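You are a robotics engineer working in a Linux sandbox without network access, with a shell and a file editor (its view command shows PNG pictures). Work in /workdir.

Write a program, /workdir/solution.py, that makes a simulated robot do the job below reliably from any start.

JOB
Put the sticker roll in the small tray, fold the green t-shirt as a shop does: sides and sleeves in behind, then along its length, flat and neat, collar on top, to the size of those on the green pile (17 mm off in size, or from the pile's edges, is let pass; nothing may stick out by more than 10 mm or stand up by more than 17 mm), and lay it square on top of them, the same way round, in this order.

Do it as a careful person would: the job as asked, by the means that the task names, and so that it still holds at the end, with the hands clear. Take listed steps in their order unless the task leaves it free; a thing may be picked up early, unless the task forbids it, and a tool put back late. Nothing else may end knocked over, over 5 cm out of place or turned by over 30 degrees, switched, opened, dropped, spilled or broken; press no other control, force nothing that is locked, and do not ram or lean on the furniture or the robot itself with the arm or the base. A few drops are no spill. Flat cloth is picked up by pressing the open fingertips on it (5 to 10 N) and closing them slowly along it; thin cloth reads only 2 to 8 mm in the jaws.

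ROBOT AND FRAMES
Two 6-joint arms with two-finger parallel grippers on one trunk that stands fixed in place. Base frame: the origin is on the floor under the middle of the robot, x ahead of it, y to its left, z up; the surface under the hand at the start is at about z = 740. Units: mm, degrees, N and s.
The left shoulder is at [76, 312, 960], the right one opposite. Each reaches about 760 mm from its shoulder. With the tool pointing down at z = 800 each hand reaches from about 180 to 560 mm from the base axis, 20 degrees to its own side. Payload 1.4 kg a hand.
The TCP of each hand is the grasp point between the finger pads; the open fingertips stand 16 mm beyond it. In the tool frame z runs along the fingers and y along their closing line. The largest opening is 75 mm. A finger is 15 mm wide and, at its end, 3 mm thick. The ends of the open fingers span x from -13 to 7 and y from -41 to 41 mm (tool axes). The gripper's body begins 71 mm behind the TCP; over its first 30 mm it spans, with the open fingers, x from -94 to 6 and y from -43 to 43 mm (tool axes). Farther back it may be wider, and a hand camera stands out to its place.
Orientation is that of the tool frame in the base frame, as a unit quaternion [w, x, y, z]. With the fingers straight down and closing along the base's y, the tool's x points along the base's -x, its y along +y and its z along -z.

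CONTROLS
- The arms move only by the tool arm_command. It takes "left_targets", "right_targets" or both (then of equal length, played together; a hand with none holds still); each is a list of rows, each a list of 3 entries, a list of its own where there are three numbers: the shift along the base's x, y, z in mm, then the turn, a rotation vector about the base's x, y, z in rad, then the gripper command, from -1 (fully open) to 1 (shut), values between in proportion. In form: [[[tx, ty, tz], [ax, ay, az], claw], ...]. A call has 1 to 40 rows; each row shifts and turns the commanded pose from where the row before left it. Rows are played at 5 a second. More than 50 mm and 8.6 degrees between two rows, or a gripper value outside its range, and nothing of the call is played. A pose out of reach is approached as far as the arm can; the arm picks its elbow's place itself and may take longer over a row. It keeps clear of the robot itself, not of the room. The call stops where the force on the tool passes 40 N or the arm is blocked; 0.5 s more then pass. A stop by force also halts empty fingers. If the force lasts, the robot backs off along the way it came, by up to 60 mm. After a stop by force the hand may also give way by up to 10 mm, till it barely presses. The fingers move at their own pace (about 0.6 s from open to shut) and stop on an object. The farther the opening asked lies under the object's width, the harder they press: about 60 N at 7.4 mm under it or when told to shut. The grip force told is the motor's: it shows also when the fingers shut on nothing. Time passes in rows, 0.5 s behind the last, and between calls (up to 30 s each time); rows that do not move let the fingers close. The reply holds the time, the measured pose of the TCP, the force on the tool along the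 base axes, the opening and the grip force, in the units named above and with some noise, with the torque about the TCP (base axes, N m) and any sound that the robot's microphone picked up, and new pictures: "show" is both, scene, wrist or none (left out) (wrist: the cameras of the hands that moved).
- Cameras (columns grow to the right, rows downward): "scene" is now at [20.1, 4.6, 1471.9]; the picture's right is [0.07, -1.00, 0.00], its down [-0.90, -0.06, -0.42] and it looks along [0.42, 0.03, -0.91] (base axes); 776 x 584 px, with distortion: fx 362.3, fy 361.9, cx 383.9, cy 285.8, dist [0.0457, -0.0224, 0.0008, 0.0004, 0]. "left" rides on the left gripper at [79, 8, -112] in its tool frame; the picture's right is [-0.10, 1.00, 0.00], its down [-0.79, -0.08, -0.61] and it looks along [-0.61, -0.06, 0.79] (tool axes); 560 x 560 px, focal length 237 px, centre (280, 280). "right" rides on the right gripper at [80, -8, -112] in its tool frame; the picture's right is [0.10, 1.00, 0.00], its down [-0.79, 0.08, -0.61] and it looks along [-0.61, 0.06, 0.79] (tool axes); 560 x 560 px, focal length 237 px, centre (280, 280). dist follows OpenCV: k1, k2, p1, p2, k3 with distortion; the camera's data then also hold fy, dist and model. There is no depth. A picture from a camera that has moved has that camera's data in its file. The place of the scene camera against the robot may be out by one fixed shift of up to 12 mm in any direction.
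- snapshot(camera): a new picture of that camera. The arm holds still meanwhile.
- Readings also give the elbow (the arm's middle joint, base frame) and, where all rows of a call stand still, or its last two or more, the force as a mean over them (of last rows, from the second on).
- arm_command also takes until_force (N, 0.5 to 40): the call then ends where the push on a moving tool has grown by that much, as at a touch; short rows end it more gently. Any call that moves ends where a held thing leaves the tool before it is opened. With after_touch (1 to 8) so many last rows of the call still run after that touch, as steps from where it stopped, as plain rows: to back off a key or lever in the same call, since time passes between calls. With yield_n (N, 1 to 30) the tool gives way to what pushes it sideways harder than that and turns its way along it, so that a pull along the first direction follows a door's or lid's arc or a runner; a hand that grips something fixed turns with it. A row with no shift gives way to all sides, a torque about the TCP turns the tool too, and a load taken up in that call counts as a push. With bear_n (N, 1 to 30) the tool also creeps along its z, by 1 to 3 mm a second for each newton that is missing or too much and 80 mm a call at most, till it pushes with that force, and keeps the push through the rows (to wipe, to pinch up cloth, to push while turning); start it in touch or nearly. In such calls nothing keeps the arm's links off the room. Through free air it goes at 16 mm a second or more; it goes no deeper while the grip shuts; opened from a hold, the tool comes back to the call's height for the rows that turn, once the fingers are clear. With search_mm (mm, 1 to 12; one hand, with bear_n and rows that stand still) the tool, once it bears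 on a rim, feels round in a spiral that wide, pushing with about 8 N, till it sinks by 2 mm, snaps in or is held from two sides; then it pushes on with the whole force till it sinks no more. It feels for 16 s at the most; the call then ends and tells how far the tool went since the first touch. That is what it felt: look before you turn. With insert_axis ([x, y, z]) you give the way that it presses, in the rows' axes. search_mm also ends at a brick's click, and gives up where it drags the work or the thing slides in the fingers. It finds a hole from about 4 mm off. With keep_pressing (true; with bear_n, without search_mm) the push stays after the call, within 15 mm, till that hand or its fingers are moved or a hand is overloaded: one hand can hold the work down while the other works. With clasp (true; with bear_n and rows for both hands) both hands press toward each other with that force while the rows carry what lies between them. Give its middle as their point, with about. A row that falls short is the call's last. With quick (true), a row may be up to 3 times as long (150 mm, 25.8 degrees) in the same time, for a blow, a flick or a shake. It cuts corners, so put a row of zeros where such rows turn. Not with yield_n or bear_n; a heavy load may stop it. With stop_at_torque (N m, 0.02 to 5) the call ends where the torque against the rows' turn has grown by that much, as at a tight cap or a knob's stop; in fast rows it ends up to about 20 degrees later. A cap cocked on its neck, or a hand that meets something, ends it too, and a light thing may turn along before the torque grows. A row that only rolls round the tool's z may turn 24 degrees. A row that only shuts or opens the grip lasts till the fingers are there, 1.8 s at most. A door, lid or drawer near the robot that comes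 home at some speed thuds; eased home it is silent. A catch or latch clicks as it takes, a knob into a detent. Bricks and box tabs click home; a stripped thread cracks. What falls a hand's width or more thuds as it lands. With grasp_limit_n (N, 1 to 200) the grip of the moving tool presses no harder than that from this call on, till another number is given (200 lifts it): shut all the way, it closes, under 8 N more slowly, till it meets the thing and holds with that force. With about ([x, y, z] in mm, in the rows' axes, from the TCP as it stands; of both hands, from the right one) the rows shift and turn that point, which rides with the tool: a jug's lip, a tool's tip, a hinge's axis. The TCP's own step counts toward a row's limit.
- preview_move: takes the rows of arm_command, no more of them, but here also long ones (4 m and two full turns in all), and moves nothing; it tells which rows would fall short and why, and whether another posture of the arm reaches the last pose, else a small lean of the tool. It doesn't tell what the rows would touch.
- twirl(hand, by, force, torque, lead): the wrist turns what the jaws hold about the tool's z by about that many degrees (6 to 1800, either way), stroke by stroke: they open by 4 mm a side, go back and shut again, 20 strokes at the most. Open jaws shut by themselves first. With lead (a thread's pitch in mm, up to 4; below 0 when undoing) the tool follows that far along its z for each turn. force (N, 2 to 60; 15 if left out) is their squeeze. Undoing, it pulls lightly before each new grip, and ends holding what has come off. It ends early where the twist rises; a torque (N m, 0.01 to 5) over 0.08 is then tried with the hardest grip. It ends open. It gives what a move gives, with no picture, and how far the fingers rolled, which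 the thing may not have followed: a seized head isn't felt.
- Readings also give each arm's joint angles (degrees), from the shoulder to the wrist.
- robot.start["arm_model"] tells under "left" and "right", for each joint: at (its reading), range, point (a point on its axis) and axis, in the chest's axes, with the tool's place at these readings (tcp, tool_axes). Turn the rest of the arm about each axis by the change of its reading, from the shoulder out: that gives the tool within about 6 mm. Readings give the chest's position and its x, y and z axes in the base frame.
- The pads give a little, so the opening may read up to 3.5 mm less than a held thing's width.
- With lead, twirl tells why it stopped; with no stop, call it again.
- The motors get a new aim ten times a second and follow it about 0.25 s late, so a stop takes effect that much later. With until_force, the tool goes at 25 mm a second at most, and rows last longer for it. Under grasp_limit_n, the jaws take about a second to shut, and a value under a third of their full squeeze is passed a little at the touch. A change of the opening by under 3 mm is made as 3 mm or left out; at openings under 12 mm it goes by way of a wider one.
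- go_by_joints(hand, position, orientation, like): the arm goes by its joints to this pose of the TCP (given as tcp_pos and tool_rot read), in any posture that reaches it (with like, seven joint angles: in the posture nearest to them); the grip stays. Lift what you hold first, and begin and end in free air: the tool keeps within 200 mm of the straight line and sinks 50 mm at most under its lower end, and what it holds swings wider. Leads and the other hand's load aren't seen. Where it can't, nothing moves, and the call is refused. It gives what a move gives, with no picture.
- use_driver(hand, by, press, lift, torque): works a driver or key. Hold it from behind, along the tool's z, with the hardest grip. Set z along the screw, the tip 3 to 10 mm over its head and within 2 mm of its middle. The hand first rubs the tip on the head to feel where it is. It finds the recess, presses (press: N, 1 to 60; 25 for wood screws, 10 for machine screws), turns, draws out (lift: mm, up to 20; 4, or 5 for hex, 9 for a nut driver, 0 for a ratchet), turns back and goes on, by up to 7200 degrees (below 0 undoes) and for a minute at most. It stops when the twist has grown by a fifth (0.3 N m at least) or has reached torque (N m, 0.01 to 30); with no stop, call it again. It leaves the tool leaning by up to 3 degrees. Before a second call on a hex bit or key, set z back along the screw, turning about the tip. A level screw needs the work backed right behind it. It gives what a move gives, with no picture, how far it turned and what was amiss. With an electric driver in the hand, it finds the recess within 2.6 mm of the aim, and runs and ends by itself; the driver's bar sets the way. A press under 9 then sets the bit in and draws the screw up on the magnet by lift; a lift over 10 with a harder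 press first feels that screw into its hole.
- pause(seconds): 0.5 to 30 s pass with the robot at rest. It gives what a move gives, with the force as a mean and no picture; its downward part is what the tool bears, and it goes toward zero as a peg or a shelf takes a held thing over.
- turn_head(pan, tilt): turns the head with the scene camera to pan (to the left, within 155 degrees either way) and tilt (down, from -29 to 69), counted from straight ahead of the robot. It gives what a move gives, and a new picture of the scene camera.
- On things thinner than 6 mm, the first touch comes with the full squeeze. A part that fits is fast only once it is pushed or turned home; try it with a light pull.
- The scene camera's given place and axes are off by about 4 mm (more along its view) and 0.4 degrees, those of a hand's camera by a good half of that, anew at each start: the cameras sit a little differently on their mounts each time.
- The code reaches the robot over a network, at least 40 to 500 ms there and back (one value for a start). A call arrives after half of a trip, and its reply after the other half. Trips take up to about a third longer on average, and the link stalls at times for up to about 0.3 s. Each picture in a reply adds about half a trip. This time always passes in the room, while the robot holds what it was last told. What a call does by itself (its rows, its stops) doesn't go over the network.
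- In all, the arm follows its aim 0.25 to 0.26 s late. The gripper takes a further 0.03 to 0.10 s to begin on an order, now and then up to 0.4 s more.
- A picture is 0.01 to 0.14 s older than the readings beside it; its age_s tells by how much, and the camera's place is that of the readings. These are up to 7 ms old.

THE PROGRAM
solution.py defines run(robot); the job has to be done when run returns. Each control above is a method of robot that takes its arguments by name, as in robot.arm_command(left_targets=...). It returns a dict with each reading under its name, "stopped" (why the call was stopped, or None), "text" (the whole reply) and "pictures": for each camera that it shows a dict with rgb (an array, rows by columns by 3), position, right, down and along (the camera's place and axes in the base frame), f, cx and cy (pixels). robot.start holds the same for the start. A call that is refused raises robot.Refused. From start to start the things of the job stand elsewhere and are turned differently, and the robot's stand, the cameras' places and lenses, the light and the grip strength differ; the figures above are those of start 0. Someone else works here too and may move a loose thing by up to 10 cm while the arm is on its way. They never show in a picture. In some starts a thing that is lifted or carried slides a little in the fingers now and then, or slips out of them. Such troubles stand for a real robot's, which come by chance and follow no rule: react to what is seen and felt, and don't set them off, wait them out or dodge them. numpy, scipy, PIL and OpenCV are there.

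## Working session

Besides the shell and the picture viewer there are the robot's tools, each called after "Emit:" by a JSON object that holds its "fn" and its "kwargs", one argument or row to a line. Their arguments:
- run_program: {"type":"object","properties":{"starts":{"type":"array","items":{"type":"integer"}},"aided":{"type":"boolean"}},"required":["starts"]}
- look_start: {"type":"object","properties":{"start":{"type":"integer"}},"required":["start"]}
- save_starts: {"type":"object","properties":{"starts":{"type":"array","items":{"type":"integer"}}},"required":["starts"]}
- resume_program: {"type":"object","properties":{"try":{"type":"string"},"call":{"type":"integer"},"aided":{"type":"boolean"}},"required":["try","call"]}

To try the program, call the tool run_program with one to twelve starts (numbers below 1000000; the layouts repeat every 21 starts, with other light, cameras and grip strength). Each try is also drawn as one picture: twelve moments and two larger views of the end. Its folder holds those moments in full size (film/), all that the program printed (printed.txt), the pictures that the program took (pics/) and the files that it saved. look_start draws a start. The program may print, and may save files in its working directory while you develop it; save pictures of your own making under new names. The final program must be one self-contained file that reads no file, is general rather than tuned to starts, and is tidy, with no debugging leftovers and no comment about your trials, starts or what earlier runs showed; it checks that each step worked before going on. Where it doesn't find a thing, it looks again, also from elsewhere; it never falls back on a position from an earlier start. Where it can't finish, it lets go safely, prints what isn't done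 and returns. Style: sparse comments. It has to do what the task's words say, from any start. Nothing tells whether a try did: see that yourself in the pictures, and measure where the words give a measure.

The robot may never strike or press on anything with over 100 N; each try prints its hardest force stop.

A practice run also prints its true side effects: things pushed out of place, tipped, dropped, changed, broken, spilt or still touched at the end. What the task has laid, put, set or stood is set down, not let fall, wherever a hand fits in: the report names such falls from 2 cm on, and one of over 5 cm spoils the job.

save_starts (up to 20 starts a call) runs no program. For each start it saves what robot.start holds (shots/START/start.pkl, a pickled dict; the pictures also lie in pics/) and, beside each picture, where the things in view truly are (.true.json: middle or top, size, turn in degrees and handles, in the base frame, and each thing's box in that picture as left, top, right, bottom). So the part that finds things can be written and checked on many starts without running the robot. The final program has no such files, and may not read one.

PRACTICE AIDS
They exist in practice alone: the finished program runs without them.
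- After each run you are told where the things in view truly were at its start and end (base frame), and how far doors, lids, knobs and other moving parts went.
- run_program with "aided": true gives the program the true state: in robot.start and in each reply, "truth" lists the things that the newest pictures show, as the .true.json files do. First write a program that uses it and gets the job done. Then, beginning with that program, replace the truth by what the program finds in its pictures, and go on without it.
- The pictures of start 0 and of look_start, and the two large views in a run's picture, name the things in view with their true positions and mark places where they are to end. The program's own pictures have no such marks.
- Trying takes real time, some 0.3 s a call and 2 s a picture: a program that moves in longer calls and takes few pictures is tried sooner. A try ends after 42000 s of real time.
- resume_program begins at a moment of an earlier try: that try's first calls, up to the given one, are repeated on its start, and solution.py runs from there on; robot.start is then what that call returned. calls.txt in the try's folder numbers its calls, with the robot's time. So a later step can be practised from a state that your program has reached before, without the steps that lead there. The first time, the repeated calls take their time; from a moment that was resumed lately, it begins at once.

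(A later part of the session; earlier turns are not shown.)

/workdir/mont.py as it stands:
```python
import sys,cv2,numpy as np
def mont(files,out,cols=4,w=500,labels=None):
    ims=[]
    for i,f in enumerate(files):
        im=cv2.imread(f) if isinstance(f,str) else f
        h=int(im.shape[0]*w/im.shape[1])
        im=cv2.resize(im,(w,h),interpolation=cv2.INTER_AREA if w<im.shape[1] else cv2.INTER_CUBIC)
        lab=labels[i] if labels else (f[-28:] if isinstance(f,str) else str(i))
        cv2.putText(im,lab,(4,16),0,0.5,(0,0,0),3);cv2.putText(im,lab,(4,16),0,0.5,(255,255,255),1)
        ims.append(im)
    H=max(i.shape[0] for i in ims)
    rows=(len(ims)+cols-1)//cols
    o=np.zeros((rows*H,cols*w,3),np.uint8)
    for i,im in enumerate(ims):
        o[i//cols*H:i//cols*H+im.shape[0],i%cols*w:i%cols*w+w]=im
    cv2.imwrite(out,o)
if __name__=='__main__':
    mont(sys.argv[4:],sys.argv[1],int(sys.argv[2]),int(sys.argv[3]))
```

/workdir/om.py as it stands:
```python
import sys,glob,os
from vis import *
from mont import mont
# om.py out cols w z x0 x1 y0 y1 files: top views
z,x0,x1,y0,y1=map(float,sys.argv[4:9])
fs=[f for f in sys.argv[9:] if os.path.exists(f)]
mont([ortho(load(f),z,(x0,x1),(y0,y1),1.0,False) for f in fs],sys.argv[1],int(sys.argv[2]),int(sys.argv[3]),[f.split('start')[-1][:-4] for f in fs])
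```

Emit:
{"fn": "run_program", "kwargs": {
  "starts": [0,1,2,3,4,5,6,7,8,9,17,13],
  "aided": true
}}

```text
start 0: the program ran to its end; ended at 240 s after 152 calls; force stops 0; side effects: none; picture: runs/022_start0/film.png
truly, at the start (base frame, mm): sticker roll middle [529.0, 326.0, 754.0], turned 89.0 degrees; green t-shirt middle [449.0, 51.0, 742.0], its own corners (two of the hem, then the upper outer ends) [[615.0, 283.0, 742.0], [282.0, 283.0, 742.0], [196.0, -63.0, 743.0], [701.0, -63.0, 743.0]], the middle of its top edge [448.0, -151.0, 742.0], 100% lying open; folded green t-shirt middle [395.0, -293.0, 771.0], turned -88.0 degrees; folded green t-shirt middle [396.0, -287.0, 750.0], turned -91.0 degrees; small tray middle [611.0, -279.0, 751.0], turned 167.0 degrees
truly, at the end (base frame, mm): sticker roll middle [529.0, 326.0, 754.0], turned 89.0 degrees; prize dish top [611.0, -279.0, 744.0], turned 167.0 degrees; green t-shirt middle [386.0, -274.0, 791.0], its own corners (two of the hem, then the upper outer ends) [[481.0, -207.0, 784.0], [488.0, -309.0, 789.0], [439.0, -236.0, 787.0], [452.0, -298.0, 794.0]], the middle of its top edge [496.0, -272.0, 783.0], 30% lying open; folded green t-shirt middle [394.0, -278.0, 771.0], turned -87.0 degrees; folded green t-shirt middle [395.0, -270.0, 750.0], turned -88.0 degrees

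start 1: the program ran to its end; ended at 159 s after 122 calls; force stops 0; side effects: prize pile was pushed out of place; picture: runs/022_start1/film.png
truly, at the start (base frame, mm): sticker roll middle [339.0, 261.0, 754.0], turned 170.0 degrees; prize dish top [627.0, -376.0, 744.0], turned -180.0 degrees; green t-shirt middle [427.0, -12.0, 742.0], its own corners (two of the hem, then the upper outer ends) [[577.0, 231.0, 742.0], [245.0, 208.0, 742.0], [184.0, -144.0, 743.0], [687.0, -109.0, 743.0]], the middle of its top edge [442.0, -214.0, 742.0], 100% lying open; folded green t-shirt middle [424.0, -375.0, 771.0], turned -83.0 degrees; folded green t-shirt middle [424.0, -367.0, 750.0], turned -86.0 degrees; small tray middle [627.0, -376.0, 751.0], turned -180.0 degrees
truly, at the end (base frame, mm): sticker roll middle [339.0, 261.0, 754.0], turned 170.0 degrees; prize dish top [627.0, -376.0, 744.0], turned -180.0 degrees; green t-shirt middle [398.0, -274.0, 793.0], its own corners (two of the hem, then the upper outer ends) [[478.0, -201.0, 787.0], [506.0, -289.0, 788.0], [455.0, -237.0, 788.0], [457.0, -307.0, 797.0]], the middle of its top edge [508.0, -276.0, 787.0], 29% lying open; folded green t-shirt middle [406.0, -279.0, 771.0], turned -85.0 degrees; folded green t-shirt middle [408.0, -274.0, 750.0], turned -85.0 degrees

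start 2: the program ran to its end; ended at 161 s after 116 calls; force stops 0; side effects: prize pile was pushed out of place; picture: runs/022_start2/film.png
truly, at the start (base frame, mm): sticker roll middle [323.0, 312.0, 754.0], turned 46.0 degrees; prize dish top [631.0, -318.0, 744.0], turned -166.0 degrees; green t-shirt middle [405.0, 5.0, 742.0], its own corners (two of the hem, then the upper outer ends) [[525.0, 264.0, 742.0], [198.0, 202.0, 742.0], [179.0, -155.0, 743.0], [675.0, -60.0, 743.0]], the middle of its top edge [443.0, -194.0, 742.0], 100% lying open; folded green t-shirt middle [423.0, -343.0, 771.0], turned -85.0 degrees; folded green t-shirt middle [421.0, -342.0, 750.0], turned -88.0 degrees
truly, at the end (base frame, mm): sticker roll middle [323.0, 312.0, 754.0], turned 46.0 degrees; prize dish top [631.0, -318.0, 744.0], turned -166.0 degrees; green t-shirt middle [407.0, -264.0, 793.0], its own corners (two of the hem, then the upper outer ends) [[493.0, -199.0, 793.0], [501.0, -263.0, 789.0], [472.0, -238.0, 794.0], [469.0, -301.0, 801.0]], the middle of its top edge [511.0, -268.0, 788.0], 28% lying open; folded green t-shirt middle [410.0, -265.0, 771.0], turned -84.0 degrees; folded green t-shirt middle [409.0, -264.0, 750.0], turned -85.0 degrees

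start 3: the program ran to its end; ended at 130 s after 92 calls; force stops 0; side effects: prize tee is still touched; picture: runs/022_start3/film.png
truly, at the start (base frame, mm): sticker roll middle [402.0, 421.0, 754.0], turned 55.0 degrees; prize dish top [621.0, -303.0, 744.0], turned 170.0 degrees; green t-shirt middle [415.0, 85.0, 742.0], its own corners (two of the hem, then the upper outer ends) [[553.0, 335.0, 742.0], [222.0, 295.0, 742.0], [178.0, -59.0, 743.0], [679.0, 1.0, 743.0]], the middle of its top edge [439.0, -116.0, 742.0], 100% lying open; folded green t-shirt middle [406.0, -259.0, 771.0], turned -86.0 degrees; folded green t-shirt middle [405.0, -256.0, 750.0], turned -89.0 degrees; small tray middle [621.0, -303.0, 751.0], turned 170.0 degrees
truly, at the end (base frame, mm): sticker roll middle [402.0, 421.0, 754.0], turned 55.0 degrees; prize dish top [621.0, -303.0, 744.0], turned 170.0 degrees; green t-shirt middle [402.0, -254.0, 800.0], its own corners (two of the hem, then the upper outer ends) [[477.0, -213.0, 788.0], [493.0, -279.0, 793.0], [463.0, -230.0, 790.0], [444.0, -307.0, 801.0]], the middle of its top edge [514.0, -254.0, 783.0], 25% lying open; folded green t-shirt middle [406.0, -259.0, 771.0], turned -86.0 degrees; folded green t-shirt middle [405.0, -256.0, 750.0], turned -89.0 degrees; small tray middle [621.0, -303.0, 751.0], turned 170.0 degrees
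failed ['d'] the shirt's print does not show on the pile

start 4: the program ran to its end; ended at 207 s after 156 calls; force stops 0; side effects: none; picture: runs/022_start4/film.png
truly, at the start (base frame, mm): sticker roll middle [425.0, 365.0, 754.0], turned 29.0 degrees; prize dish top [601.0, -327.0, 744.0], turned 173.0 degrees; green t-shirt middle [439.0, 47.0, 742.0], its own corners (two of the hem, then the upper outer ends) [[610.0, 276.0, 742.0], [277.0, 282.0, 742.0], [185.0, -63.0, 743.0], [690.0, -72.0, 743.0]], the middle of its top edge [436.0, -156.0, 742.0], 100% lying open; folded green t-shirt middle [386.0, -316.0, 771.0], turned -77.0 degrees; folded green t-shirt middle [384.0, -309.0, 750.0], turned -80.0 degrees; small tray middle [601.0, -327.0, 751.0], turned 173.0 degrees
truly, at the end (base frame, mm): sticker roll middle [425.0, 365.0, 754.0], turned 29.0 degrees; prize dish top [601.0, -327.0, 744.0], turned 173.0 degrees; green t-shirt middle [377.0, -307.0, 793.0], its own corners (two of the hem, then the upper outer ends) [[454.0, -207.0, 788.0], [470.0, -327.0, 789.0], [438.0, -290.0, 792.0], [449.0, -309.0, 801.0]], the middle of its top edge [487.0, -300.0, 783.0], 30% lying open; folded green t-shirt middle [382.0, -310.0, 771.0], turned -79.0 degrees; folded green t-shirt middle [381.0, -302.0, 750.0], turned -82.0 degrees

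start 5: the program ran to its end; ended at 200 s after 116 calls; force stops 0; side effects: prize pile was pushed out of place; picture: runs/022_start5/film.png
truly, at the start (base frame, mm): sticker roll middle [315.0, 269.0, 754.0], turned -128.0 degrees; prize dish top [649.0, -321.0, 744.0], turned -179.0 degrees; green t-shirt middle [435.0, 8.0, 742.0], its own corners (two of the hem, then the upper outer ends) [[566.0, 261.0, 742.0], [237.0, 214.0, 742.0], [201.0, -141.0, 743.0], [701.0, -70.0, 743.0]], the middle of its top edge [463.0, -193.0, 742.0], 100% lying open; folded green t-shirt middle [443.0, -347.0, 771.0], turned -85.0 degrees; folded green t-shirt middle [441.0, -345.0, 750.0], turned -88.0 degrees; small tray middle [649.0, -321.0, 751.0], turned -179.0 degrees
truly, at the end (base frame, mm): sticker roll middle [315.0, 269.0, 754.0], turned -128.0 degrees; prize dish top [649.0, -321.0, 744.0], turned -179.0 degrees; green t-shirt middle [395.0, -259.0, 794.0], its own corners (two of the hem, then the upper outer ends) [[479.0, -217.0, 797.0], [493.0, -279.0, 790.0], [442.0, -211.0, 803.0], [453.0, -288.0, 798.0]], the middle of its top edge [498.0, -250.0, 784.0], 27% lying open; folded green t-shirt middle [396.0, -258.0, 771.0], turned -81.0 degrees; folded green t-shirt middle [397.0, -253.0, 750.0], turned -84.0 degrees

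start 6: the program ran to its end; ended at 166 s after 116 calls; force stops 0; side effects: prize pile was pushed out of place; picture: runs/022_start6/film.png
truly, at the start (base frame, mm): sticker roll middle [437.0, 368.0, 754.0], turned -34.0 degrees; prize dish top [658.0, -340.0, 744.0], turned -178.0 degrees; green t-shirt middle [444.0, 15.0, 742.0], its own corners (two of the hem, then the upper outer ends) [[584.0, 264.0, 742.0], [253.0, 228.0, 742.0], [206.0, -126.0, 743.0], [707.0, -71.0, 743.0]], the middle of its top edge [466.0, -186.0, 742.0], 100% lying open; folded green t-shirt middle [451.0, -349.0, 771.0], turned -84.0 degrees; folded green t-shirt middle [451.0, -344.0, 750.0], turned -86.0 degrees
truly, at the end (base frame, mm): sticker roll middle [437.0, 368.0, 754.0], turned -34.0 degrees; prize dish top [658.0, -340.0, 744.0], turned -178.0 degrees; green t-shirt middle [429.0, -259.0, 792.0], its own corners (two of the hem, then the upper outer ends) [[514.0, -211.0, 790.0], [532.0, -290.0, 790.0], [489.0, -221.0, 789.0], [495.0, -278.0, 794.0]], the middle of its top edge [538.0, -262.0, 788.0], 29% lying open; folded green t-shirt middle [435.0, -260.0, 771.0], turned -83.0 degrees; folded green t-shirt middle [436.0, -254.0, 750.0], turned -83.0 degrees

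start 7: the program ran to its end; ended at 184 s after 135 calls; force stops 0; side effects: none; picture: runs/022_start7/film.png
truly, at the start (base frame, mm): sticker roll middle [441.0, 458.0, 754.0], turned 69.0 degrees; prize dish top [636.0, -193.0, 744.0], turned -175.0 degrees; green t-shirt middle [416.0, 119.0, 742.0], its own corners (two of the hem, then the upper outer ends) [[547.0, 372.0, 742.0], [217.0, 324.0, 742.0], [183.0, -31.0, 743.0], [682.0, 42.0, 743.0]], the middle of its top edge [445.0, -82.0, 742.0], 100% lying open; folded green t-shirt middle [423.0, -240.0, 771.0], turned -70.0 degrees; folded green t-shirt middle [421.0, -232.0, 750.0], turned -72.0 degrees; small tray middle [636.0, -193.0, 751.0], turned -175.0 degrees
truly, at the end (base frame, mm): sticker roll middle [441.0, 458.0, 754.0], turned 69.0 degrees; prize dish top [636.0, -193.0, 744.0], turned -175.0 degrees; green t-shirt middle [415.0, -241.0, 792.0], its own corners (two of the hem, then the upper outer ends) [[493.0, -144.0, 785.0], [520.0, -261.0, 786.0], [464.0, -188.0, 787.0], [468.0, -270.0, 801.0]], the middle of its top edge [523.0, -212.0, 783.0], 29% lying open; folded green t-shirt middle [421.0, -238.0, 771.0], turned -71.0 degrees; folded green t-shirt middle [419.0, -229.0, 750.0], turned -74.0 degrees

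start 8: the program ran to its end; ended at 198 s after 150 calls; force stops 0; side effects: none; picture: runs/022_start8/film.png
truly, at the start (base frame, mm): sticker roll middle [394.0, 363.0, 754.0], turned -121.0 degrees; prize dish top [657.0, -303.0, 744.0], turned -180.0 degrees; green t-shirt middle [455.0, 59.0, 742.0], its own corners (two of the hem, then the upper outer ends) [[603.0, 303.0, 742.0], [271.0, 277.0, 742.0], [212.0, -75.0, 743.0], [715.0, -36.0, 743.0]], the middle of its top edge [470.0, -143.0, 742.0], 100% lying open; folded green t-shirt middle [450.0, -291.0, 771.0], turned -91.0 degrees; folded green t-shirt middle [448.0, -290.0, 750.0], turned -94.0 degrees; small tray middle [657.0, -303.0, 751.0], turned -180.0 degrees
truly, at the end (base frame, mm): sticker roll middle [394.0, 363.0, 754.0], turned -121.0 degrees; prize dish top [657.0, -303.0, 744.0], turned -180.0 degrees; green t-shirt middle [436.0, -262.0, 791.0], its own corners (two of the hem, then the upper outer ends) [[509.0, -153.0, 749.0], [538.0, -292.0, 792.0], [514.0, -254.0, 788.0], [485.0, -286.0, 793.0]], the middle of its top edge [544.0, -263.0, 785.0], 30% lying open; folded green t-shirt middle [448.0, -264.0, 771.0], turned -88.0 degrees; folded green t-shirt middle [448.0, -261.0, 750.0], turned -89.0 degrees

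start 9: the program ran to its end; ended at 187 s after 111 calls; force stops 0; side effects: prize pile was pushed out of place; picture: runs/022_start9/film.png
truly, at the start (base frame, mm): sticker roll middle [525.0, 240.0, 754.0], turned -62.0 degrees; prize dish top [646.0, -423.0, 744.0], turned -176.0 degrees; green t-shirt middle [422.0, -74.0, 742.0], its own corners (two of the hem, then the upper outer ends) [[554.0, 179.0, 742.0], [224.0, 132.0, 742.0], [188.0, -223.0, 743.0], [688.0, -152.0, 743.0]], the middle of its top edge [450.0, -275.0, 742.0], 100% lying open; folded green t-shirt middle [437.0, -443.0, 771.0], turned -81.0 degrees; folded green t-shirt middle [437.0, -437.0, 750.0], turned -84.0 degrees; footstool leg middle [567.0, 572.0, 619.0], turned -176.0 degrees; small tray middle [646.0, -423.0, 751.0], turned -176.0 degrees
truly, at the end (base frame, mm): sticker roll middle [525.0, 240.0, 754.0], turned -62.0 degrees; prize dish top [646.0, -423.0, 744.0], turned -176.0 degrees; green t-shirt middle [402.0, -286.0, 794.0], its own corners (two of the hem, then the upper outer ends) [[481.0, -231.0, 787.0], [478.0, -297.0, 789.0], [467.0, -264.0, 788.0], [479.0, -305.0, 797.0]], the middle of its top edge [516.0, -288.0, 783.0], 30% lying open; folded green t-shirt middle [413.0, -289.0, 771.0], turned -82.0 degrees; folded green t-shirt middle [414.0, -283.0, 750.0], turned -81.0 degrees

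start 17: the program ran to its end; ended at 164 s after 111 calls; force stops 0; side effects: none; picture: runs/022_start17/film.png
truly, at the start (base frame, mm): sticker roll middle [498.0, 348.0, 754.0], turned -116.0 degrees; prize dish top [597.0, -317.0, 744.0], turned 174.0 degrees; green t-shirt middle [438.0, 66.0, 742.0], its own corners (two of the hem, then the upper outer ends) [[613.0, 291.0, 742.0], [280.0, 304.0, 742.0], [181.0, -39.0, 743.0], [685.0, -59.0, 743.0]], the middle of its top edge [430.0, -137.0, 742.0], 100% lying open; folded green t-shirt middle [383.0, -299.0, 771.0], turned -109.0 degrees; folded green t-shirt middle [382.0, -298.0, 750.0], turned -112.0 degrees; small tray middle [597.0, -317.0, 751.0], turned 174.0 degrees
truly, at the end (base frame, mm): sticker roll middle [498.0, 348.0, 754.0], turned -116.0 degrees; prize dish top [597.0, -317.0, 744.0], turned 174.0 degrees; green t-shirt middle [385.0, -277.0, 794.0], its own corners (two of the hem, then the upper outer ends) [[496.0, -241.0, 783.0], [450.0, -373.0, 786.0], [449.0, -292.0, 793.0], [444.0, -316.0, 800.0]], the middle of its top edge [492.0, -307.0, 783.0], 30% lying open; folded green t-shirt middle [390.0, -279.0, 771.0], turned -107.0 degrees; folded green t-shirt middle [388.0, -284.0, 750.0], turned -107.0 degrees

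start 13: the program ran to its end; ended at 233 s after 149 calls; force stops 0; side effects: prize pile was pushed out of place; picture: runs/022_start13/film.png
truly, at the start (base frame, mm): sticker roll middle [349.0, 299.0, 754.0], turned -109.0 degrees; green t-shirt middle [421.0, 31.0, 742.0], its own corners (two of the hem, then the upper outer ends) [[559.0, 281.0, 742.0], [228.0, 241.0, 742.0], [184.0, -113.0, 743.0], [686.0, -53.0, 743.0]], the middle of its top edge [446.0, -171.0, 742.0], 100% lying open; folded green t-shirt middle [437.0, -323.0, 771.0], turned -86.0 degrees; folded green t-shirt middle [435.0, -319.0, 750.0], turned -89.0 degrees; small tray middle [639.0, -322.0, 751.0], turned -177.0 degrees
truly, at the end (base frame, mm): sticker roll middle [349.0, 299.0, 754.0], turned -109.0 degrees; prize dish top [639.0, -322.0, 744.0], turned -177.0 degrees; green t-shirt middle [424.0, -267.0, 791.0], its own corners (two of the hem, then the upper outer ends) [[508.0, -211.0, 787.0], [520.0, -323.0, 785.0], [502.0, -260.0, 789.0], [499.0, -266.0, 793.0]], the middle of its top edge [534.0, -276.0, 783.0], 31% lying open; folded green t-shirt middle [429.0, -264.0, 771.0], turned -85.0 degrees; folded green t-shirt middle [430.0, -262.0, 750.0], turned -87.0 degrees
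```

```bash
cd /workdir; python3 sum.py 022; python3 hang.py 022 | cut -c1-130; python3 om.py pics/m3.png 4 390 795 220 600 -460 -70 $(ls runs/022_start*/map3.png runs/022_start3/d_down0_scene.png | sort -V)
```

```text
0 inset2 32 mid_taut 0 top_in 17 tent 28 tuft 62 
   a 4.2/3.8 w[253,254,256] sp-36 len442 own[121,-71,6,147] top765 b 3.4/3.4 w[174,173,175,173,177] sp2 len439 own[23,-35,54,-53] top763 
   c 5.3/6.5 d 6.5/6.8 LAY 10 -11 LAY 4 3 
   END top 815 [[-98,-91],[-111,87],[94,-96],[76,118]] own [[91,66],[92,-37],[47,40],[57,-23]] neck [104,2] centre [-7,4]  
   END top 811 [[-102,-91],[-112,87],[92,-98],[76,117]] own [[91,66],[92,-36],[47,40],[57,-23]] neck [102,1] centre [-8,4]  lack0 prev0 short0
1 inset2 41 mid_taut 0 top_in 22 tent 28 tuft 62 
   a 4.1/3.3 w[243,245,247] sp-40 len438 own[112,-68,-7,164] top776 b 3.3/3.7 w[177,172,171,171,180] sp0 len434 own[31,-30,47,-55] top764 
   c 6.7/4.4 d 6.7/6.7 LAY 3 -14 LAY 8 2 
   END top 813 [[-97,-88],[-111,88],[93,-101],[88,105]] own [[79,71],[99,-19],[52,38],[48,-32]] neck [102,-6] centre [-8,6]  lack0 prev0 short0
2 inset2 32 mid_taut 3 top_in 22 tent 28 tuft 62 
   a 3.8/3.5 w[254,254,257] sp-37 len446 own[123,-68,-4,183] top765 b 3.7/3.6 w[179,171,172,170,179] sp-2 len439 own[27,-26,56,-52] top764 
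   c 6.7/6.5 d 6.8/7.5 LAY 4 -3 
   END top 813 [[-96,-82],[-106,82],[90,-108],[95,93]] own [[89,57],[91,-8],[64,20],[55,-42]] neck [100,-14] centre [-3,1]  lack0 prev0 short0
3 inset2 41 mid_taut 3 top_in 17 tent 28 tuft 62 
   a 4.0/4.0 w[244,248,252] sp-38 len441 own[124,-64,-3,163] top764 b 4.0/3.7 w[173,170,169,168,174] sp0 len430 own[32,-27,52,-51] top764 
   c 7.1/5.3 d 7.8/6.8 lack0 prev0 short0
4 inset2 32 mid_taut 0 top_in 22 tent 40 tuft 72 
   a 3.9/3.9 w[248,246,249] sp-36 len440 own[119,-69,-36,142] top768 b 2.3/3.9 b 3.5 w[186,174,166,159,174] sp-2 len432 own[55,-35,9,-57] top773 
   c 6.6/7.0 d 7.0/7.8 LAY 12 -11 LAY 4 -11 LAY 6 -1 
   END top 817 [[-102,-78],[-101,92],[91,-103],[93,110]] own [[90,87],[84,-33],[60,9],[67,-10]] neck [108,-8] centre [-2,4]  
   END top 814 [[-108,-78],[-104,92],[86,-104],[92,110]] own [[90,87],[83,-33],[59,9],[66,-12]] neck [105,-10] centre [-4,4]  lack0 prev0 short0
5 inset2 41 mid_taut 0 top_in 22 tent 40 tuft 72 
   a 4.1/4.1 w[257,256,256] sp-37 len448 own[134,-62,12,184] top765 b 3.7/3.7 w[176,172,172,175,186] sp-1 len440 own[31,-21,60,-36] top762 
   c 6.7/7.0 d 6.7/6.7 LAY 15 -4 
   END top 816 [[-98,-90],[-102,82],[95,-105],[96,94]] own [[88,28],[93,-36],[53,39],[52,-39]] neck [102,-8] centre [-1,-1]  lack0 prev0 short0
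6 inset2 32 mid_taut 3 top_in 17 tent 40 tuft 72 
   a 4.1/4.0 w[245,248,250] sp-37 len447 own[124,-85,10,174] top762 b 4.1/4.0 w[175,174,174,174,181] sp-5 len440 own[34,-41,60,-44] top764 
   c 6.9/5.2 d 6.9/7.0 LAY 18 2 
   END top 814 [[-108,-83],[-108,90],[87,-114],[84,103]] own [[84,39],[93,-42],[58,32],[57,-25]] neck [102,-15] centre [-6,2]  lack0 prev0 short0
7 inset2 41 mid_taut 3 top_in 22 tent 40 tuft 72 
   a 4.2/3.9 w[245,249,254] sp-37 len444 own[126,-68,9,159] top763 b 3.1/3.7 w[176,176,179,175,179] sp1 len436 own[36,-27,60,-48] top767 
   c 4.8/6.8 d 6.6/7.5 LAY 16 -7 
   END top 814 [[-107,-78],[-96,94],[88,-109],[84,110]] own [[99,66],[91,-52],[57,33],[35,-45]] neck [110,-7] centre [-4,-1]  
   END top 811 [[-109,-76],[-97,94],[82,-113],[84,110]] own [[99,65],[86,-54],[57,33],[34,-46]] neck [105,-9] centre [-7,-1]  lack0 prev0 short0
8 inset2 32 mid_taut 0 top_in 22 tent 42 tuft 55 z2 9 
   a 4.2/3.8 w[253,251,255] sp-34 len448 own[125,-78,11,177] top764 b 2.4/3.1 b 3.5 w[198,186,180,175,174] sp1 len441 own[66,-36,63,-53] top761 
   c 5.2/6.6 d 6.6/6.3 LAY 10 7 
   END top 820 [[-109,-85],[-107,86],[86,-99],[77,113]] own [[66,114],[89,-30],[66,8],[36,-23]] neck [97,-1] centre [-10,3]  
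   END top 814 [[-106,-92],[-111,87],[84,-99],[75,112]] own [[65,109],[89,-31],[66,8],[36,-23]] neck [96,-2] centre [-12,2]  lack0 prev0 short0
9 inset2 41 mid_taut 0 top_in 17 tent 42 tuft 55 z2 9 
   a 3.9/3.9 w[251,250,254] sp-35 len437 own[118,-87,-21,143] top770 b 4.3/3.5 w[172,167,169,171,183] sp-3 len432 own[10,-28,38,-59] top762 
   c 7.8/5.9 d 7.8/7.0 LAY 17 -7 
   END top 817 [[-118,-70],[-105,95],[84,-113],[89,104]] own [[75,48],[63,-17],[57,17],[63,-25]] neck [102,-13] centre [-10,5]  lack0 prev0 short0
13 inset2 41 mid_taut 3 top_in 22 tent 42 tuft 55 z2 9 
   a 3.0/3.9 w[250,251,252] sp-39 len441 own[118,-92,-1,173] top762 b 3.7/3.7 w[188,184,182,180,189] sp-6 len430 own[33,-51,42,-39] top763 
   c 6.9/6.2 d 7.1/7.4 LAY 12 8 LAY 8 -6 
   END top 816 [[-102,-90],[-108,91],[84,-114],[86,112]] own [[86,46],[88,-65],[74,-1],[72,-8]] neck [108,-18] centre [-3,-2]  
   END top 811 [[-107,-91],[-108,91],[81,-116],[83,112]] own [[83,46],[86,-67],[73,-2],[70,-8]] neck [104,-21] centre [-5,-3]  lack0 prev0 short0
17 inset2 32 mid_taut 3 top_in 22 tent 42 tuft 55 z2 9 
   a 4.3/2.9 w[241,253,258] sp-35 len451 own[120,-66,-7,146] top770 b 3.3/3.6 w[181,182,180,178,180] sp7 len440 own[39,-35,49,-45] top764 
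   c 4.2/5.1 d 6.6/7.0 LAY 17 -5 
   END top 820 [[-88,-94],[-110,76],[93,-93],[82,114]] own [[90,67],[85,-72],[60,5],[62,-20]] neck [106,3] centre [-5,0]  lack0 prev0 short0
 0 sep [1, 108, -2] top 53 hem [-10, 40, -156] [-20, -47, -147] dhem 2 open 28 neck [22, -17, -162] dneck -15 [('l', 98, 38, 0), (
 1 sep [-1, 97, -1] top 53 hem [-20, 40, -148] [-11, -37, -156] dhem 1 open 16 neck [13, -31, -162] dneck -30 [('l', 100, 39, -3),
 2 sep [-1, 114, -1] top 51 hem [-19, 43, -152] [-25, -20, -156] dhem 11 open 9 neck [10, -25, -156] dneck -22 [('l', 99, 36, -1),
 3 sep [1, 90, -1] top 55 hem [-16, 39, -142] [-9, -36, -148] dhem 0 open 15 neck [17, -12, -166] dneck -16 [('l', 99, 42, -1), ('
 4 sep [2, 109, 2] top 54 hem [-11, 73, -140] [-21, -51, -158] dhem 1 open 33 neck [25, -10, -164] dneck -8 [('l', 97, 35, -1), ('
 5 sep [-2, 96, 3] top 54 hem [-21, 45, -150] [-22, -31, -150] dhem 2 open 23 neck [4, 0, -164] dneck -5 [('l', 103, 41, -1), ('r'
 6 sep [1, 113, -4] top 55 hem [-17, 47, -156] [-6, -41, -148] dhem 6 open 13 neck [13, -22, -160] dneck -26 [('l', 100, 37, 0), (
 7 sep [2, 107, -2] top 56 hem [-29, 59, -158] [-11, -39, -148] dhem 5 open 35 neck [8, -5, -166] dneck -14 [('l', 102, 39, -1), (
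 8 sep [1, 127, 1] top 44 hem [-22, 127, -144] [-9, -35, -162] dhem 30 open 59 neck [48, -7, -160] dneck -18 [('l', 100, 33, -2), 
 9 sep [1, 88, 2] top 43 hem [-6, 40, -157] [-9, -28, -164] dhem 14 open 30 neck [40, -17, -184] dneck -5 [('l', 100, 43, 1), ('r'
13 sep [2, 114, 5] top 42 hem [0, 61, -152] [-3, -68, -168] dhem 5 open 45 neck [30, -13, -180] dneck -1 [('l', 103, 35, 0), ('r',
17 sep [0, 121, 2] top 40 hem [-24, 61, -172] [-24, -69, -171] dhem -6 open 55 neck [17, -6, -183] dneck -20 [('l', 99, 36, 0), ('
```

View /workdir/pics/m3.png

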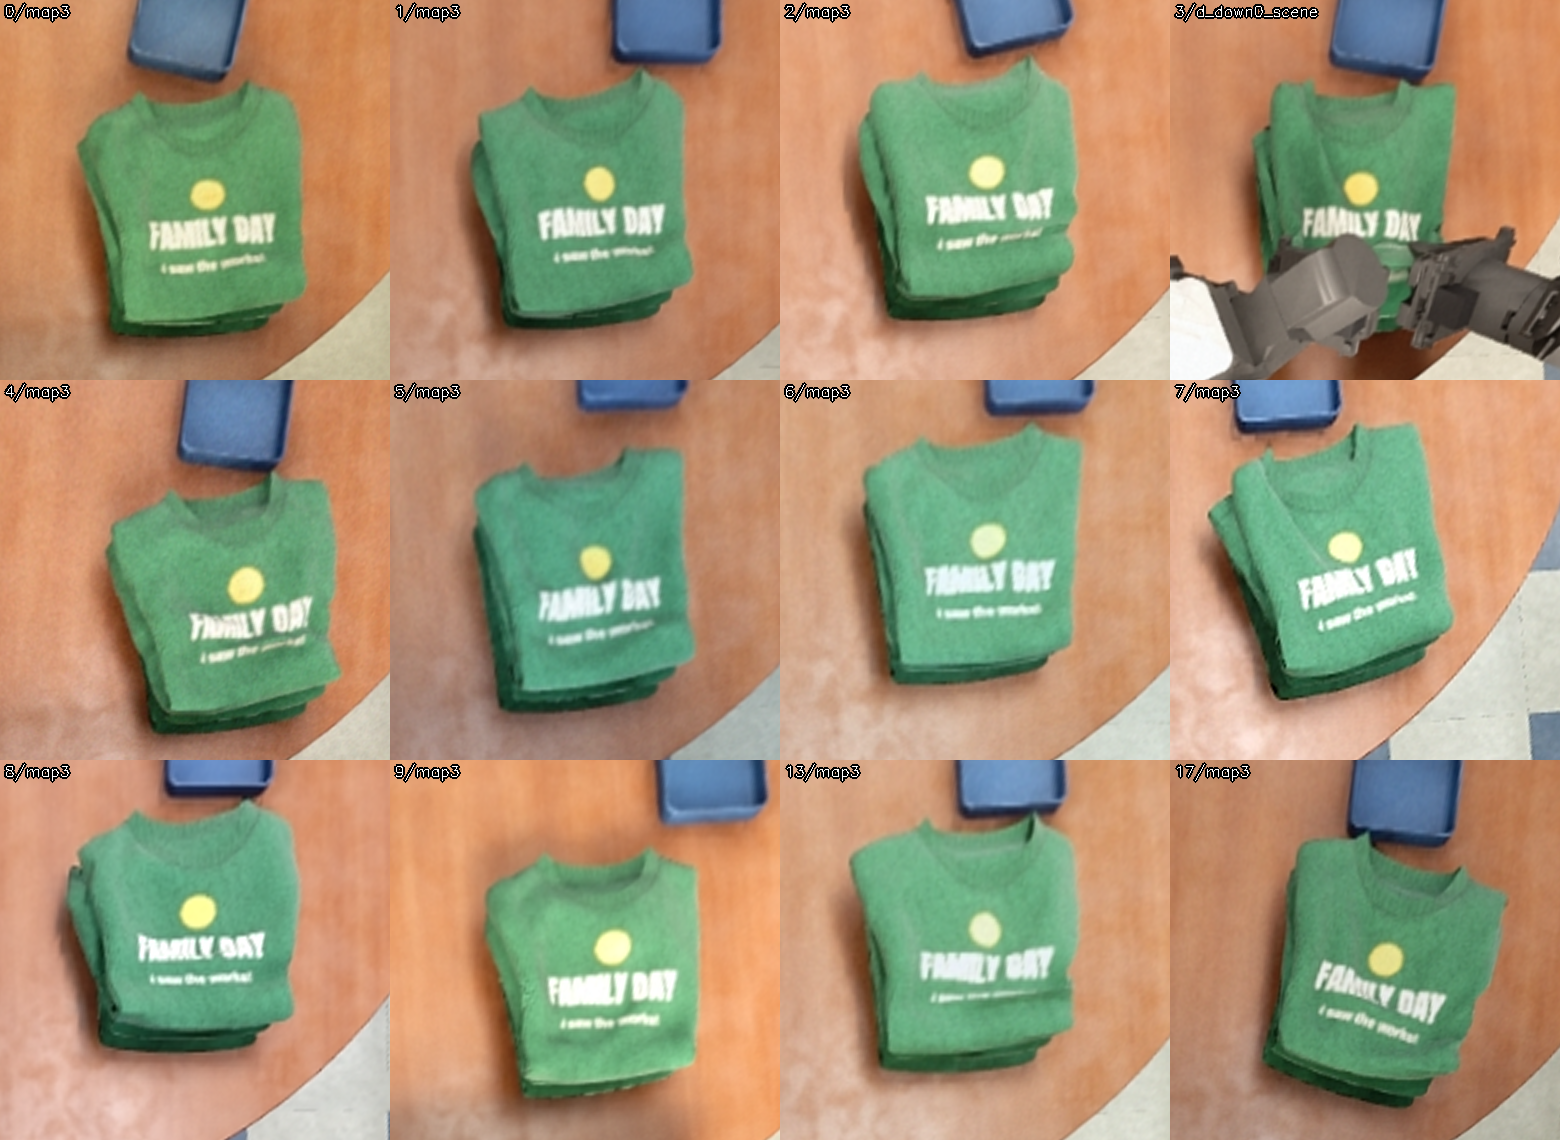

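```bash
cd /workdir && ls && wc -l src/*.py && cat mk.sh && cat src/a_geo.py
```

```text
__pycache__
cal.pkl
cal.py
cal.txt
coll.pkl
crop.py
e1.py
e2.py
e3.py
fake.py
hang.py
hc.py
layouts.pkl
lib.py
mk.sh
mont.py
off.py
om.py
pics
prev_s.pkl
reg.pkl
runs
shots
sm.sh
solution.py
src
src_v1
src_v2
src_v3
src_v4
start0
sum.py
t1.py
t10.py
t11.py
t12.py
t13.py
t14.py
t15.py
t16.py
t17.py
t18.py
t19.py
t2.py
t20.py
t21.py
t22.py
t23.py
t24.py
t25.py
t3.py
t4.py
t5.py
t6.py
t7.py
t8.py
t9.py
views.sh
vis.py
wc.py
  207 src/a_geo.py
  329 src/b_see.py
  183 src/c_bot.py
  240 src/d_cloth.py
  108 src/dbg.py
   61 src/x1.py
   20 src/x2.py
   49 src/x3.py
 1197 total
#!/bin/bash
cd /workdir/src; cat a_geo.py dbg.py b_see.py c_bot.py d_cloth.py "$@" > /workdir/solution.py && python3 -m py_compile /workdir/solution.py
import math
import re

import cv2
import numpy as np
from scipy import ndimage as ndi
from scipy.optimize import least_squares
from scipy.spatial.transform import Rotation

SIDES = ('left', 'right')
UP = np.array([0.0, 0.0, 1.0])
TABLE = 740.0
CLOTH = TABLE + 3
TIP = 16.0
PILE_LENGTH, PILE_WIDTH = 229.0, 189.0
SHOULDER = {'left': np.array([60.0, 300.0, 960.0]), 'right': np.array([60.0, -300.0, 960.0])}
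FRICTION = np.radians([0.28, 0.62, 0.57, 0.45, 0.43, 0.37])


class Failed(Exception):
    pass


# ---------------------------------------------------------------- geometry

def vec(*a):
    return np.array(a, float)


def unit(v):
    return np.asarray(v, float) / np.linalg.norm(v)


def at(p, z):
    return vec(p[0], p[1], z)


def way(deg):
    return vec(np.cos(np.radians(deg)), np.sin(np.radians(deg)), 0)


def heading(v):
    return float(np.degrees(np.arctan2(v[1], v[0])))


def wrap(deg, period=360.0):
    return (deg + period / 2) % period - period / 2


def spin(rotvec):
    return cv2.Rodrigues(np.asarray(rotvec, float))[0]


def tool(towards, pitch=0.0, roll=0.0):
    """Fingers down, camera side at heading `towards`. Pitch leans the wrist to the camera side,
    roll tips the hand about that heading."""
    x = way(towards)
    down = np.stack([x, np.cross(-UP, x), -UP], 1)
    return spin(x * np.radians(roll)) @ down @ spin([0, -np.radians(pitch), 0])


def turn_between(R, R0):
    return cv2.Rodrigues(R @ R0.T)[0].ravel()


def as_read(tip, R, error):
    return tip - error[:3], spin(-error[3:]) @ R


# Balls that stand for fingers, gripper, wrist, forearm and camera.
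RADII = vec(20, 32, 40, 42, 38, 40, 41, 38, 55, 42, 42, 42, 42, 18)


def arm_shape(side, tip, R):
    """Room left to each limit of the arm, about in degrees, and the middles of its balls."""
    x, z = R[:, 0], R[:, 2]
    wrist = tip - 44 * x - (166.3 + TIP) * z
    w = wrist - SHOULDER[side]
    r = math.hypot(w[0], w[1])
    e, n = vec(w[0] / r, w[1] / r, 0), vec(-w[1] / r, w[0] / r, 0)
    pitch = math.atan2(z @ e, -z[2])
    f, o = e * math.sin(pitch) - UP * math.cos(pitch), e * math.cos(pitch) + UP * math.sin(pitch)
    roll = math.atan2(o @ R[:, 1], -o @ x)
    r, h = r - 74 * math.sin(pitch) - 20, w[2] + 74 * math.cos(pitch)
    span = math.hypot(r, h)
    bend = math.acos(max(-1, min(1, (span ** 2 - 264.0 ** 2 - 252.2 ** 2) / (2 * 264.0 * 252.2))))
    shoulder = math.atan2(r, h) - math.atan2(252.2 * math.sin(bend), 264.0 + 252.2 * math.cos(bend))
    room = vec((514 - span) / 1.5, 158 - math.degrees(bend), 88 - abs(166.2 - math.degrees(pitch + shoulder + bend)),
               75 - abs(math.degrees(math.asin(z @ n))), 120 - abs(math.degrees(roll)), 85 - abs(heading(e)))
    knuckle, back = wrist - 74 * f, -(e * math.sin(shoulder + bend) + UP * math.cos(shoulder + bend))
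    balls = [wrist + 42 * x + 165 * z, wrist + 30 * x + 122 * z, wrist + 22 * x + 82 * z, wrist - 22 * x + 82 * z, wrist + 38 * z,
             wrist, wrist + 61 * o + 5 * f, wrist + 55 * o - 40 * f, knuckle, *(knuckle + d * back for d in (60, 120, 180, 240)),
             wrist + 123 * x + 54 * z]
    return room, np.array(balls)


def joint_motions(side, tip, R):
    """Shift and turn of the fingertips for one radian of each joint."""
    balls = arm_shape(side, tip, R)[1]
    wrist, knuckle = balls[5], balls[8]
    e = unit(at(wrist - SHOULDER[side], 0))
    n = np.cross(UP, e)
    joints = [(UP, SHOULDER[side]), (n, SHOULDER[side] + 20 * e), (n, knuckle + 252.2 * unit(balls[9] - knuckle)),
              (n, knuckle), (np.cross(n, unit(wrist - knuckle)), wrist), (R[:, 2], wrist)]
    return np.array([np.r_[np.cross(axis, tip - p), axis] for axis, p in joints]).T


def give(side, tip, R, force):
    """Shift and turn by which the soft joints give way when the fingertips press down with this force."""
    J = joint_motions(side, tip, R)
    torque = J[2] * force / 1000
    return J @ (np.repeat([0.011, 0.06], 3) * np.sign(torque) * np.maximum(np.abs(torque) - 0.3, 0))


class Calibration:
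    """Estimates, from the hand cameras' views, how the fingertips truly lie against their readings:
    an offset at each joint and camera mount, and a shift, turn and scale of the scene camera's map."""

    def __init__(self):
        arm = [1.5, 1.5, 1.5, 2, 2, 2] + [2] * 3 + [0.3] * 3
        self.normal = np.diag(1 / vec(*arm, *arm, 8, 8, 3, 0.4, 0.8, 0.3, 0.3) ** 2)
        self.evidence = np.zeros(31)
        self.state = np.zeros(31)

    def design(self, side, tip, R, mount):
        A, i, lever = np.zeros((6, 31)), 12 * SIDES.index(side), tip - vec(420, -50, TABLE)
        A[:, i:i + 6] = np.radians(joint_motions(side, tip, R))
        if mount:
            A[:3, i + 6:i + 9], A[3:, i + 9:i + 12] = R, np.radians(R)
        A[:3, 24:27], A[:3, 28] = np.eye(3), lever / 100
        A[:, [27, 29, 30]] = np.radians([np.r_[np.cross(axis, lever), axis] for axis in (UP, way(0), way(90))]).T
        return A

    def error(self, side, tip, R, mount=False):
        return self.design(side, tip, R, mount) @ self.state

    def add(self, side, tip, R, M, y, mount=True):
        """Takes in equations M @ error = y of unit spread."""
        A = M @ self.design(side, tip, R, mount)
        slack = np.diag(np.repeat([1.5, np.radians(0.4)], 3) ** 2)
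        weighted = A.T @ np.linalg.inv(np.eye(len(M)) + M @ slack @ M.T)
        self.normal += weighted @ A
        self.evidence += weighted @ y
        self.state = np.linalg.solve(self.normal, self.evidence)


def shortfalls(poses, errors, blocks, spare):
    """How far the poses come short of room at the joints, the table, the blocks on it, the robot's own deck and each other."""
    short, both = [], []
    for side, (tip, R) in poses.items():
        room, c = arm_shape(side, *as_read(tip, R, errors[side]))
        deck = np.hypot(np.maximum(c[:, 0] - 168, 0), np.maximum(c[:, 2] - 862, 0)) - RADII
        above = (c[:, 2] + errors[side][2] - RADII - TABLE)[2:]
        short += [spare - room, spare - deck / 1.5, (10 + spare - above) / 2]
        true = tip + (c - tip + errors[side][:3]) @ spin(errors[side][3:]).T
        both.append([c, true])
        for top, u, length, width in blocks:
            d = true[2:] - top
            outside = np.maximum([np.abs(d @ u) - length / 2, np.abs(d @ np.cross(UP, u)) - width / 2, d[:, 2]], 0)
            short.append(spare + 2 - (np.linalg.norm(outside, axis=0) - RADII[2:]) / 1.5)
    if len(both) == 2:
        gaps = np.min([np.linalg.norm(a[:, None] - b, axis=2) for a, b in zip(*both)], 0) - RADII[:, None] - RADII
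        short.append(spare + 2 - gaps[1:].ravel() / 1.5)
    return np.maximum(np.concatenate(short), 0)


def fit_hands(tips, wanted, errors, blocks, before=None, level=False, spare=8.0, firm=1.0):
    """Orientations near the wanted ones that the arms can take, and what is still lacking.
    With level, the two fingertips of a hand stay at one height; firm weighs the turns about the tool's axes."""
    sides = list(tips)
    before = before or wanted

    def poses(x):
        return {s: (tips[s], spin(np.radians(x[3 * i:3 * i + 3])) @ before[s]) for i, s in enumerate(sides)}

    def cost(x):
        p = poses(x - 100)
        off = [firm * np.degrees(turn_between(p[s][1], wanted[s]) @ wanted[s]) for s in sides]
        return np.concatenate(off + [0.3 * (x - 100), 8 * shortfalls(p, errors, blocks, spare), [1000 * level * p[s][1][2, 1] for s in sides]])

    best = poses(least_squares(cost, np.full(3 * len(sides), 100.0), diff_step=1e-4, ftol=1e-3, max_nfev=30).x - 100)
    return best, shortfalls(best, errors, blocks, 0).max()


def project(cam, P):
    d = np.asarray(P, np.float32) - np.float32(cam['position'])
    z = np.maximum(d @ np.float32(cam['along']), 1.0)
    x, y = d @ np.float32(cam['right']) / z, d @ np.float32(cam['down']) / z
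    if cam.get('dist') is not None:
        k1, k2, p1, p2, k3 = map(float, cam['dist'])
        r = np.minimum(x * x + y * y, 2.5)
        s = 1 + r * (k1 + r * (k2 + r * k3))
        x, y = x * s + 2 * p1 * x * y + p2 * (r + 2 * x * x), y * s + p1 * (r + 2 * y * y) + 2 * p2 * x * y
    return np.stack([cam['f'] * x + cam['cx'], cam.get('fy', cam['f']) * y + cam['cy']], -1).astype(np.float32)


def rays(cam, uv):
    uv = np.asarray(uv, float).reshape(-1, 1, 2)
    K = np.array([[cam['f'], 0, cam['cx']], [0, cam.get('fy', cam['f']), cam['cy']], [0, 0, 1]], float)
    dist = np.zeros(5) if cam.get('dist') is None else np.asarray(cam['dist'], float)
    xy = cv2.undistortPoints(uv, K, dist).reshape(-1, 2)
    return xy[:, :1] * cam['right'] + xy[:, 1:] * cam['down'] + cam['along']


def onto(origin, directions, z):
    return origin + directions * ((z - origin[2]) / np.minimum(directions[:, 2], -1e-3))[:, None]
```

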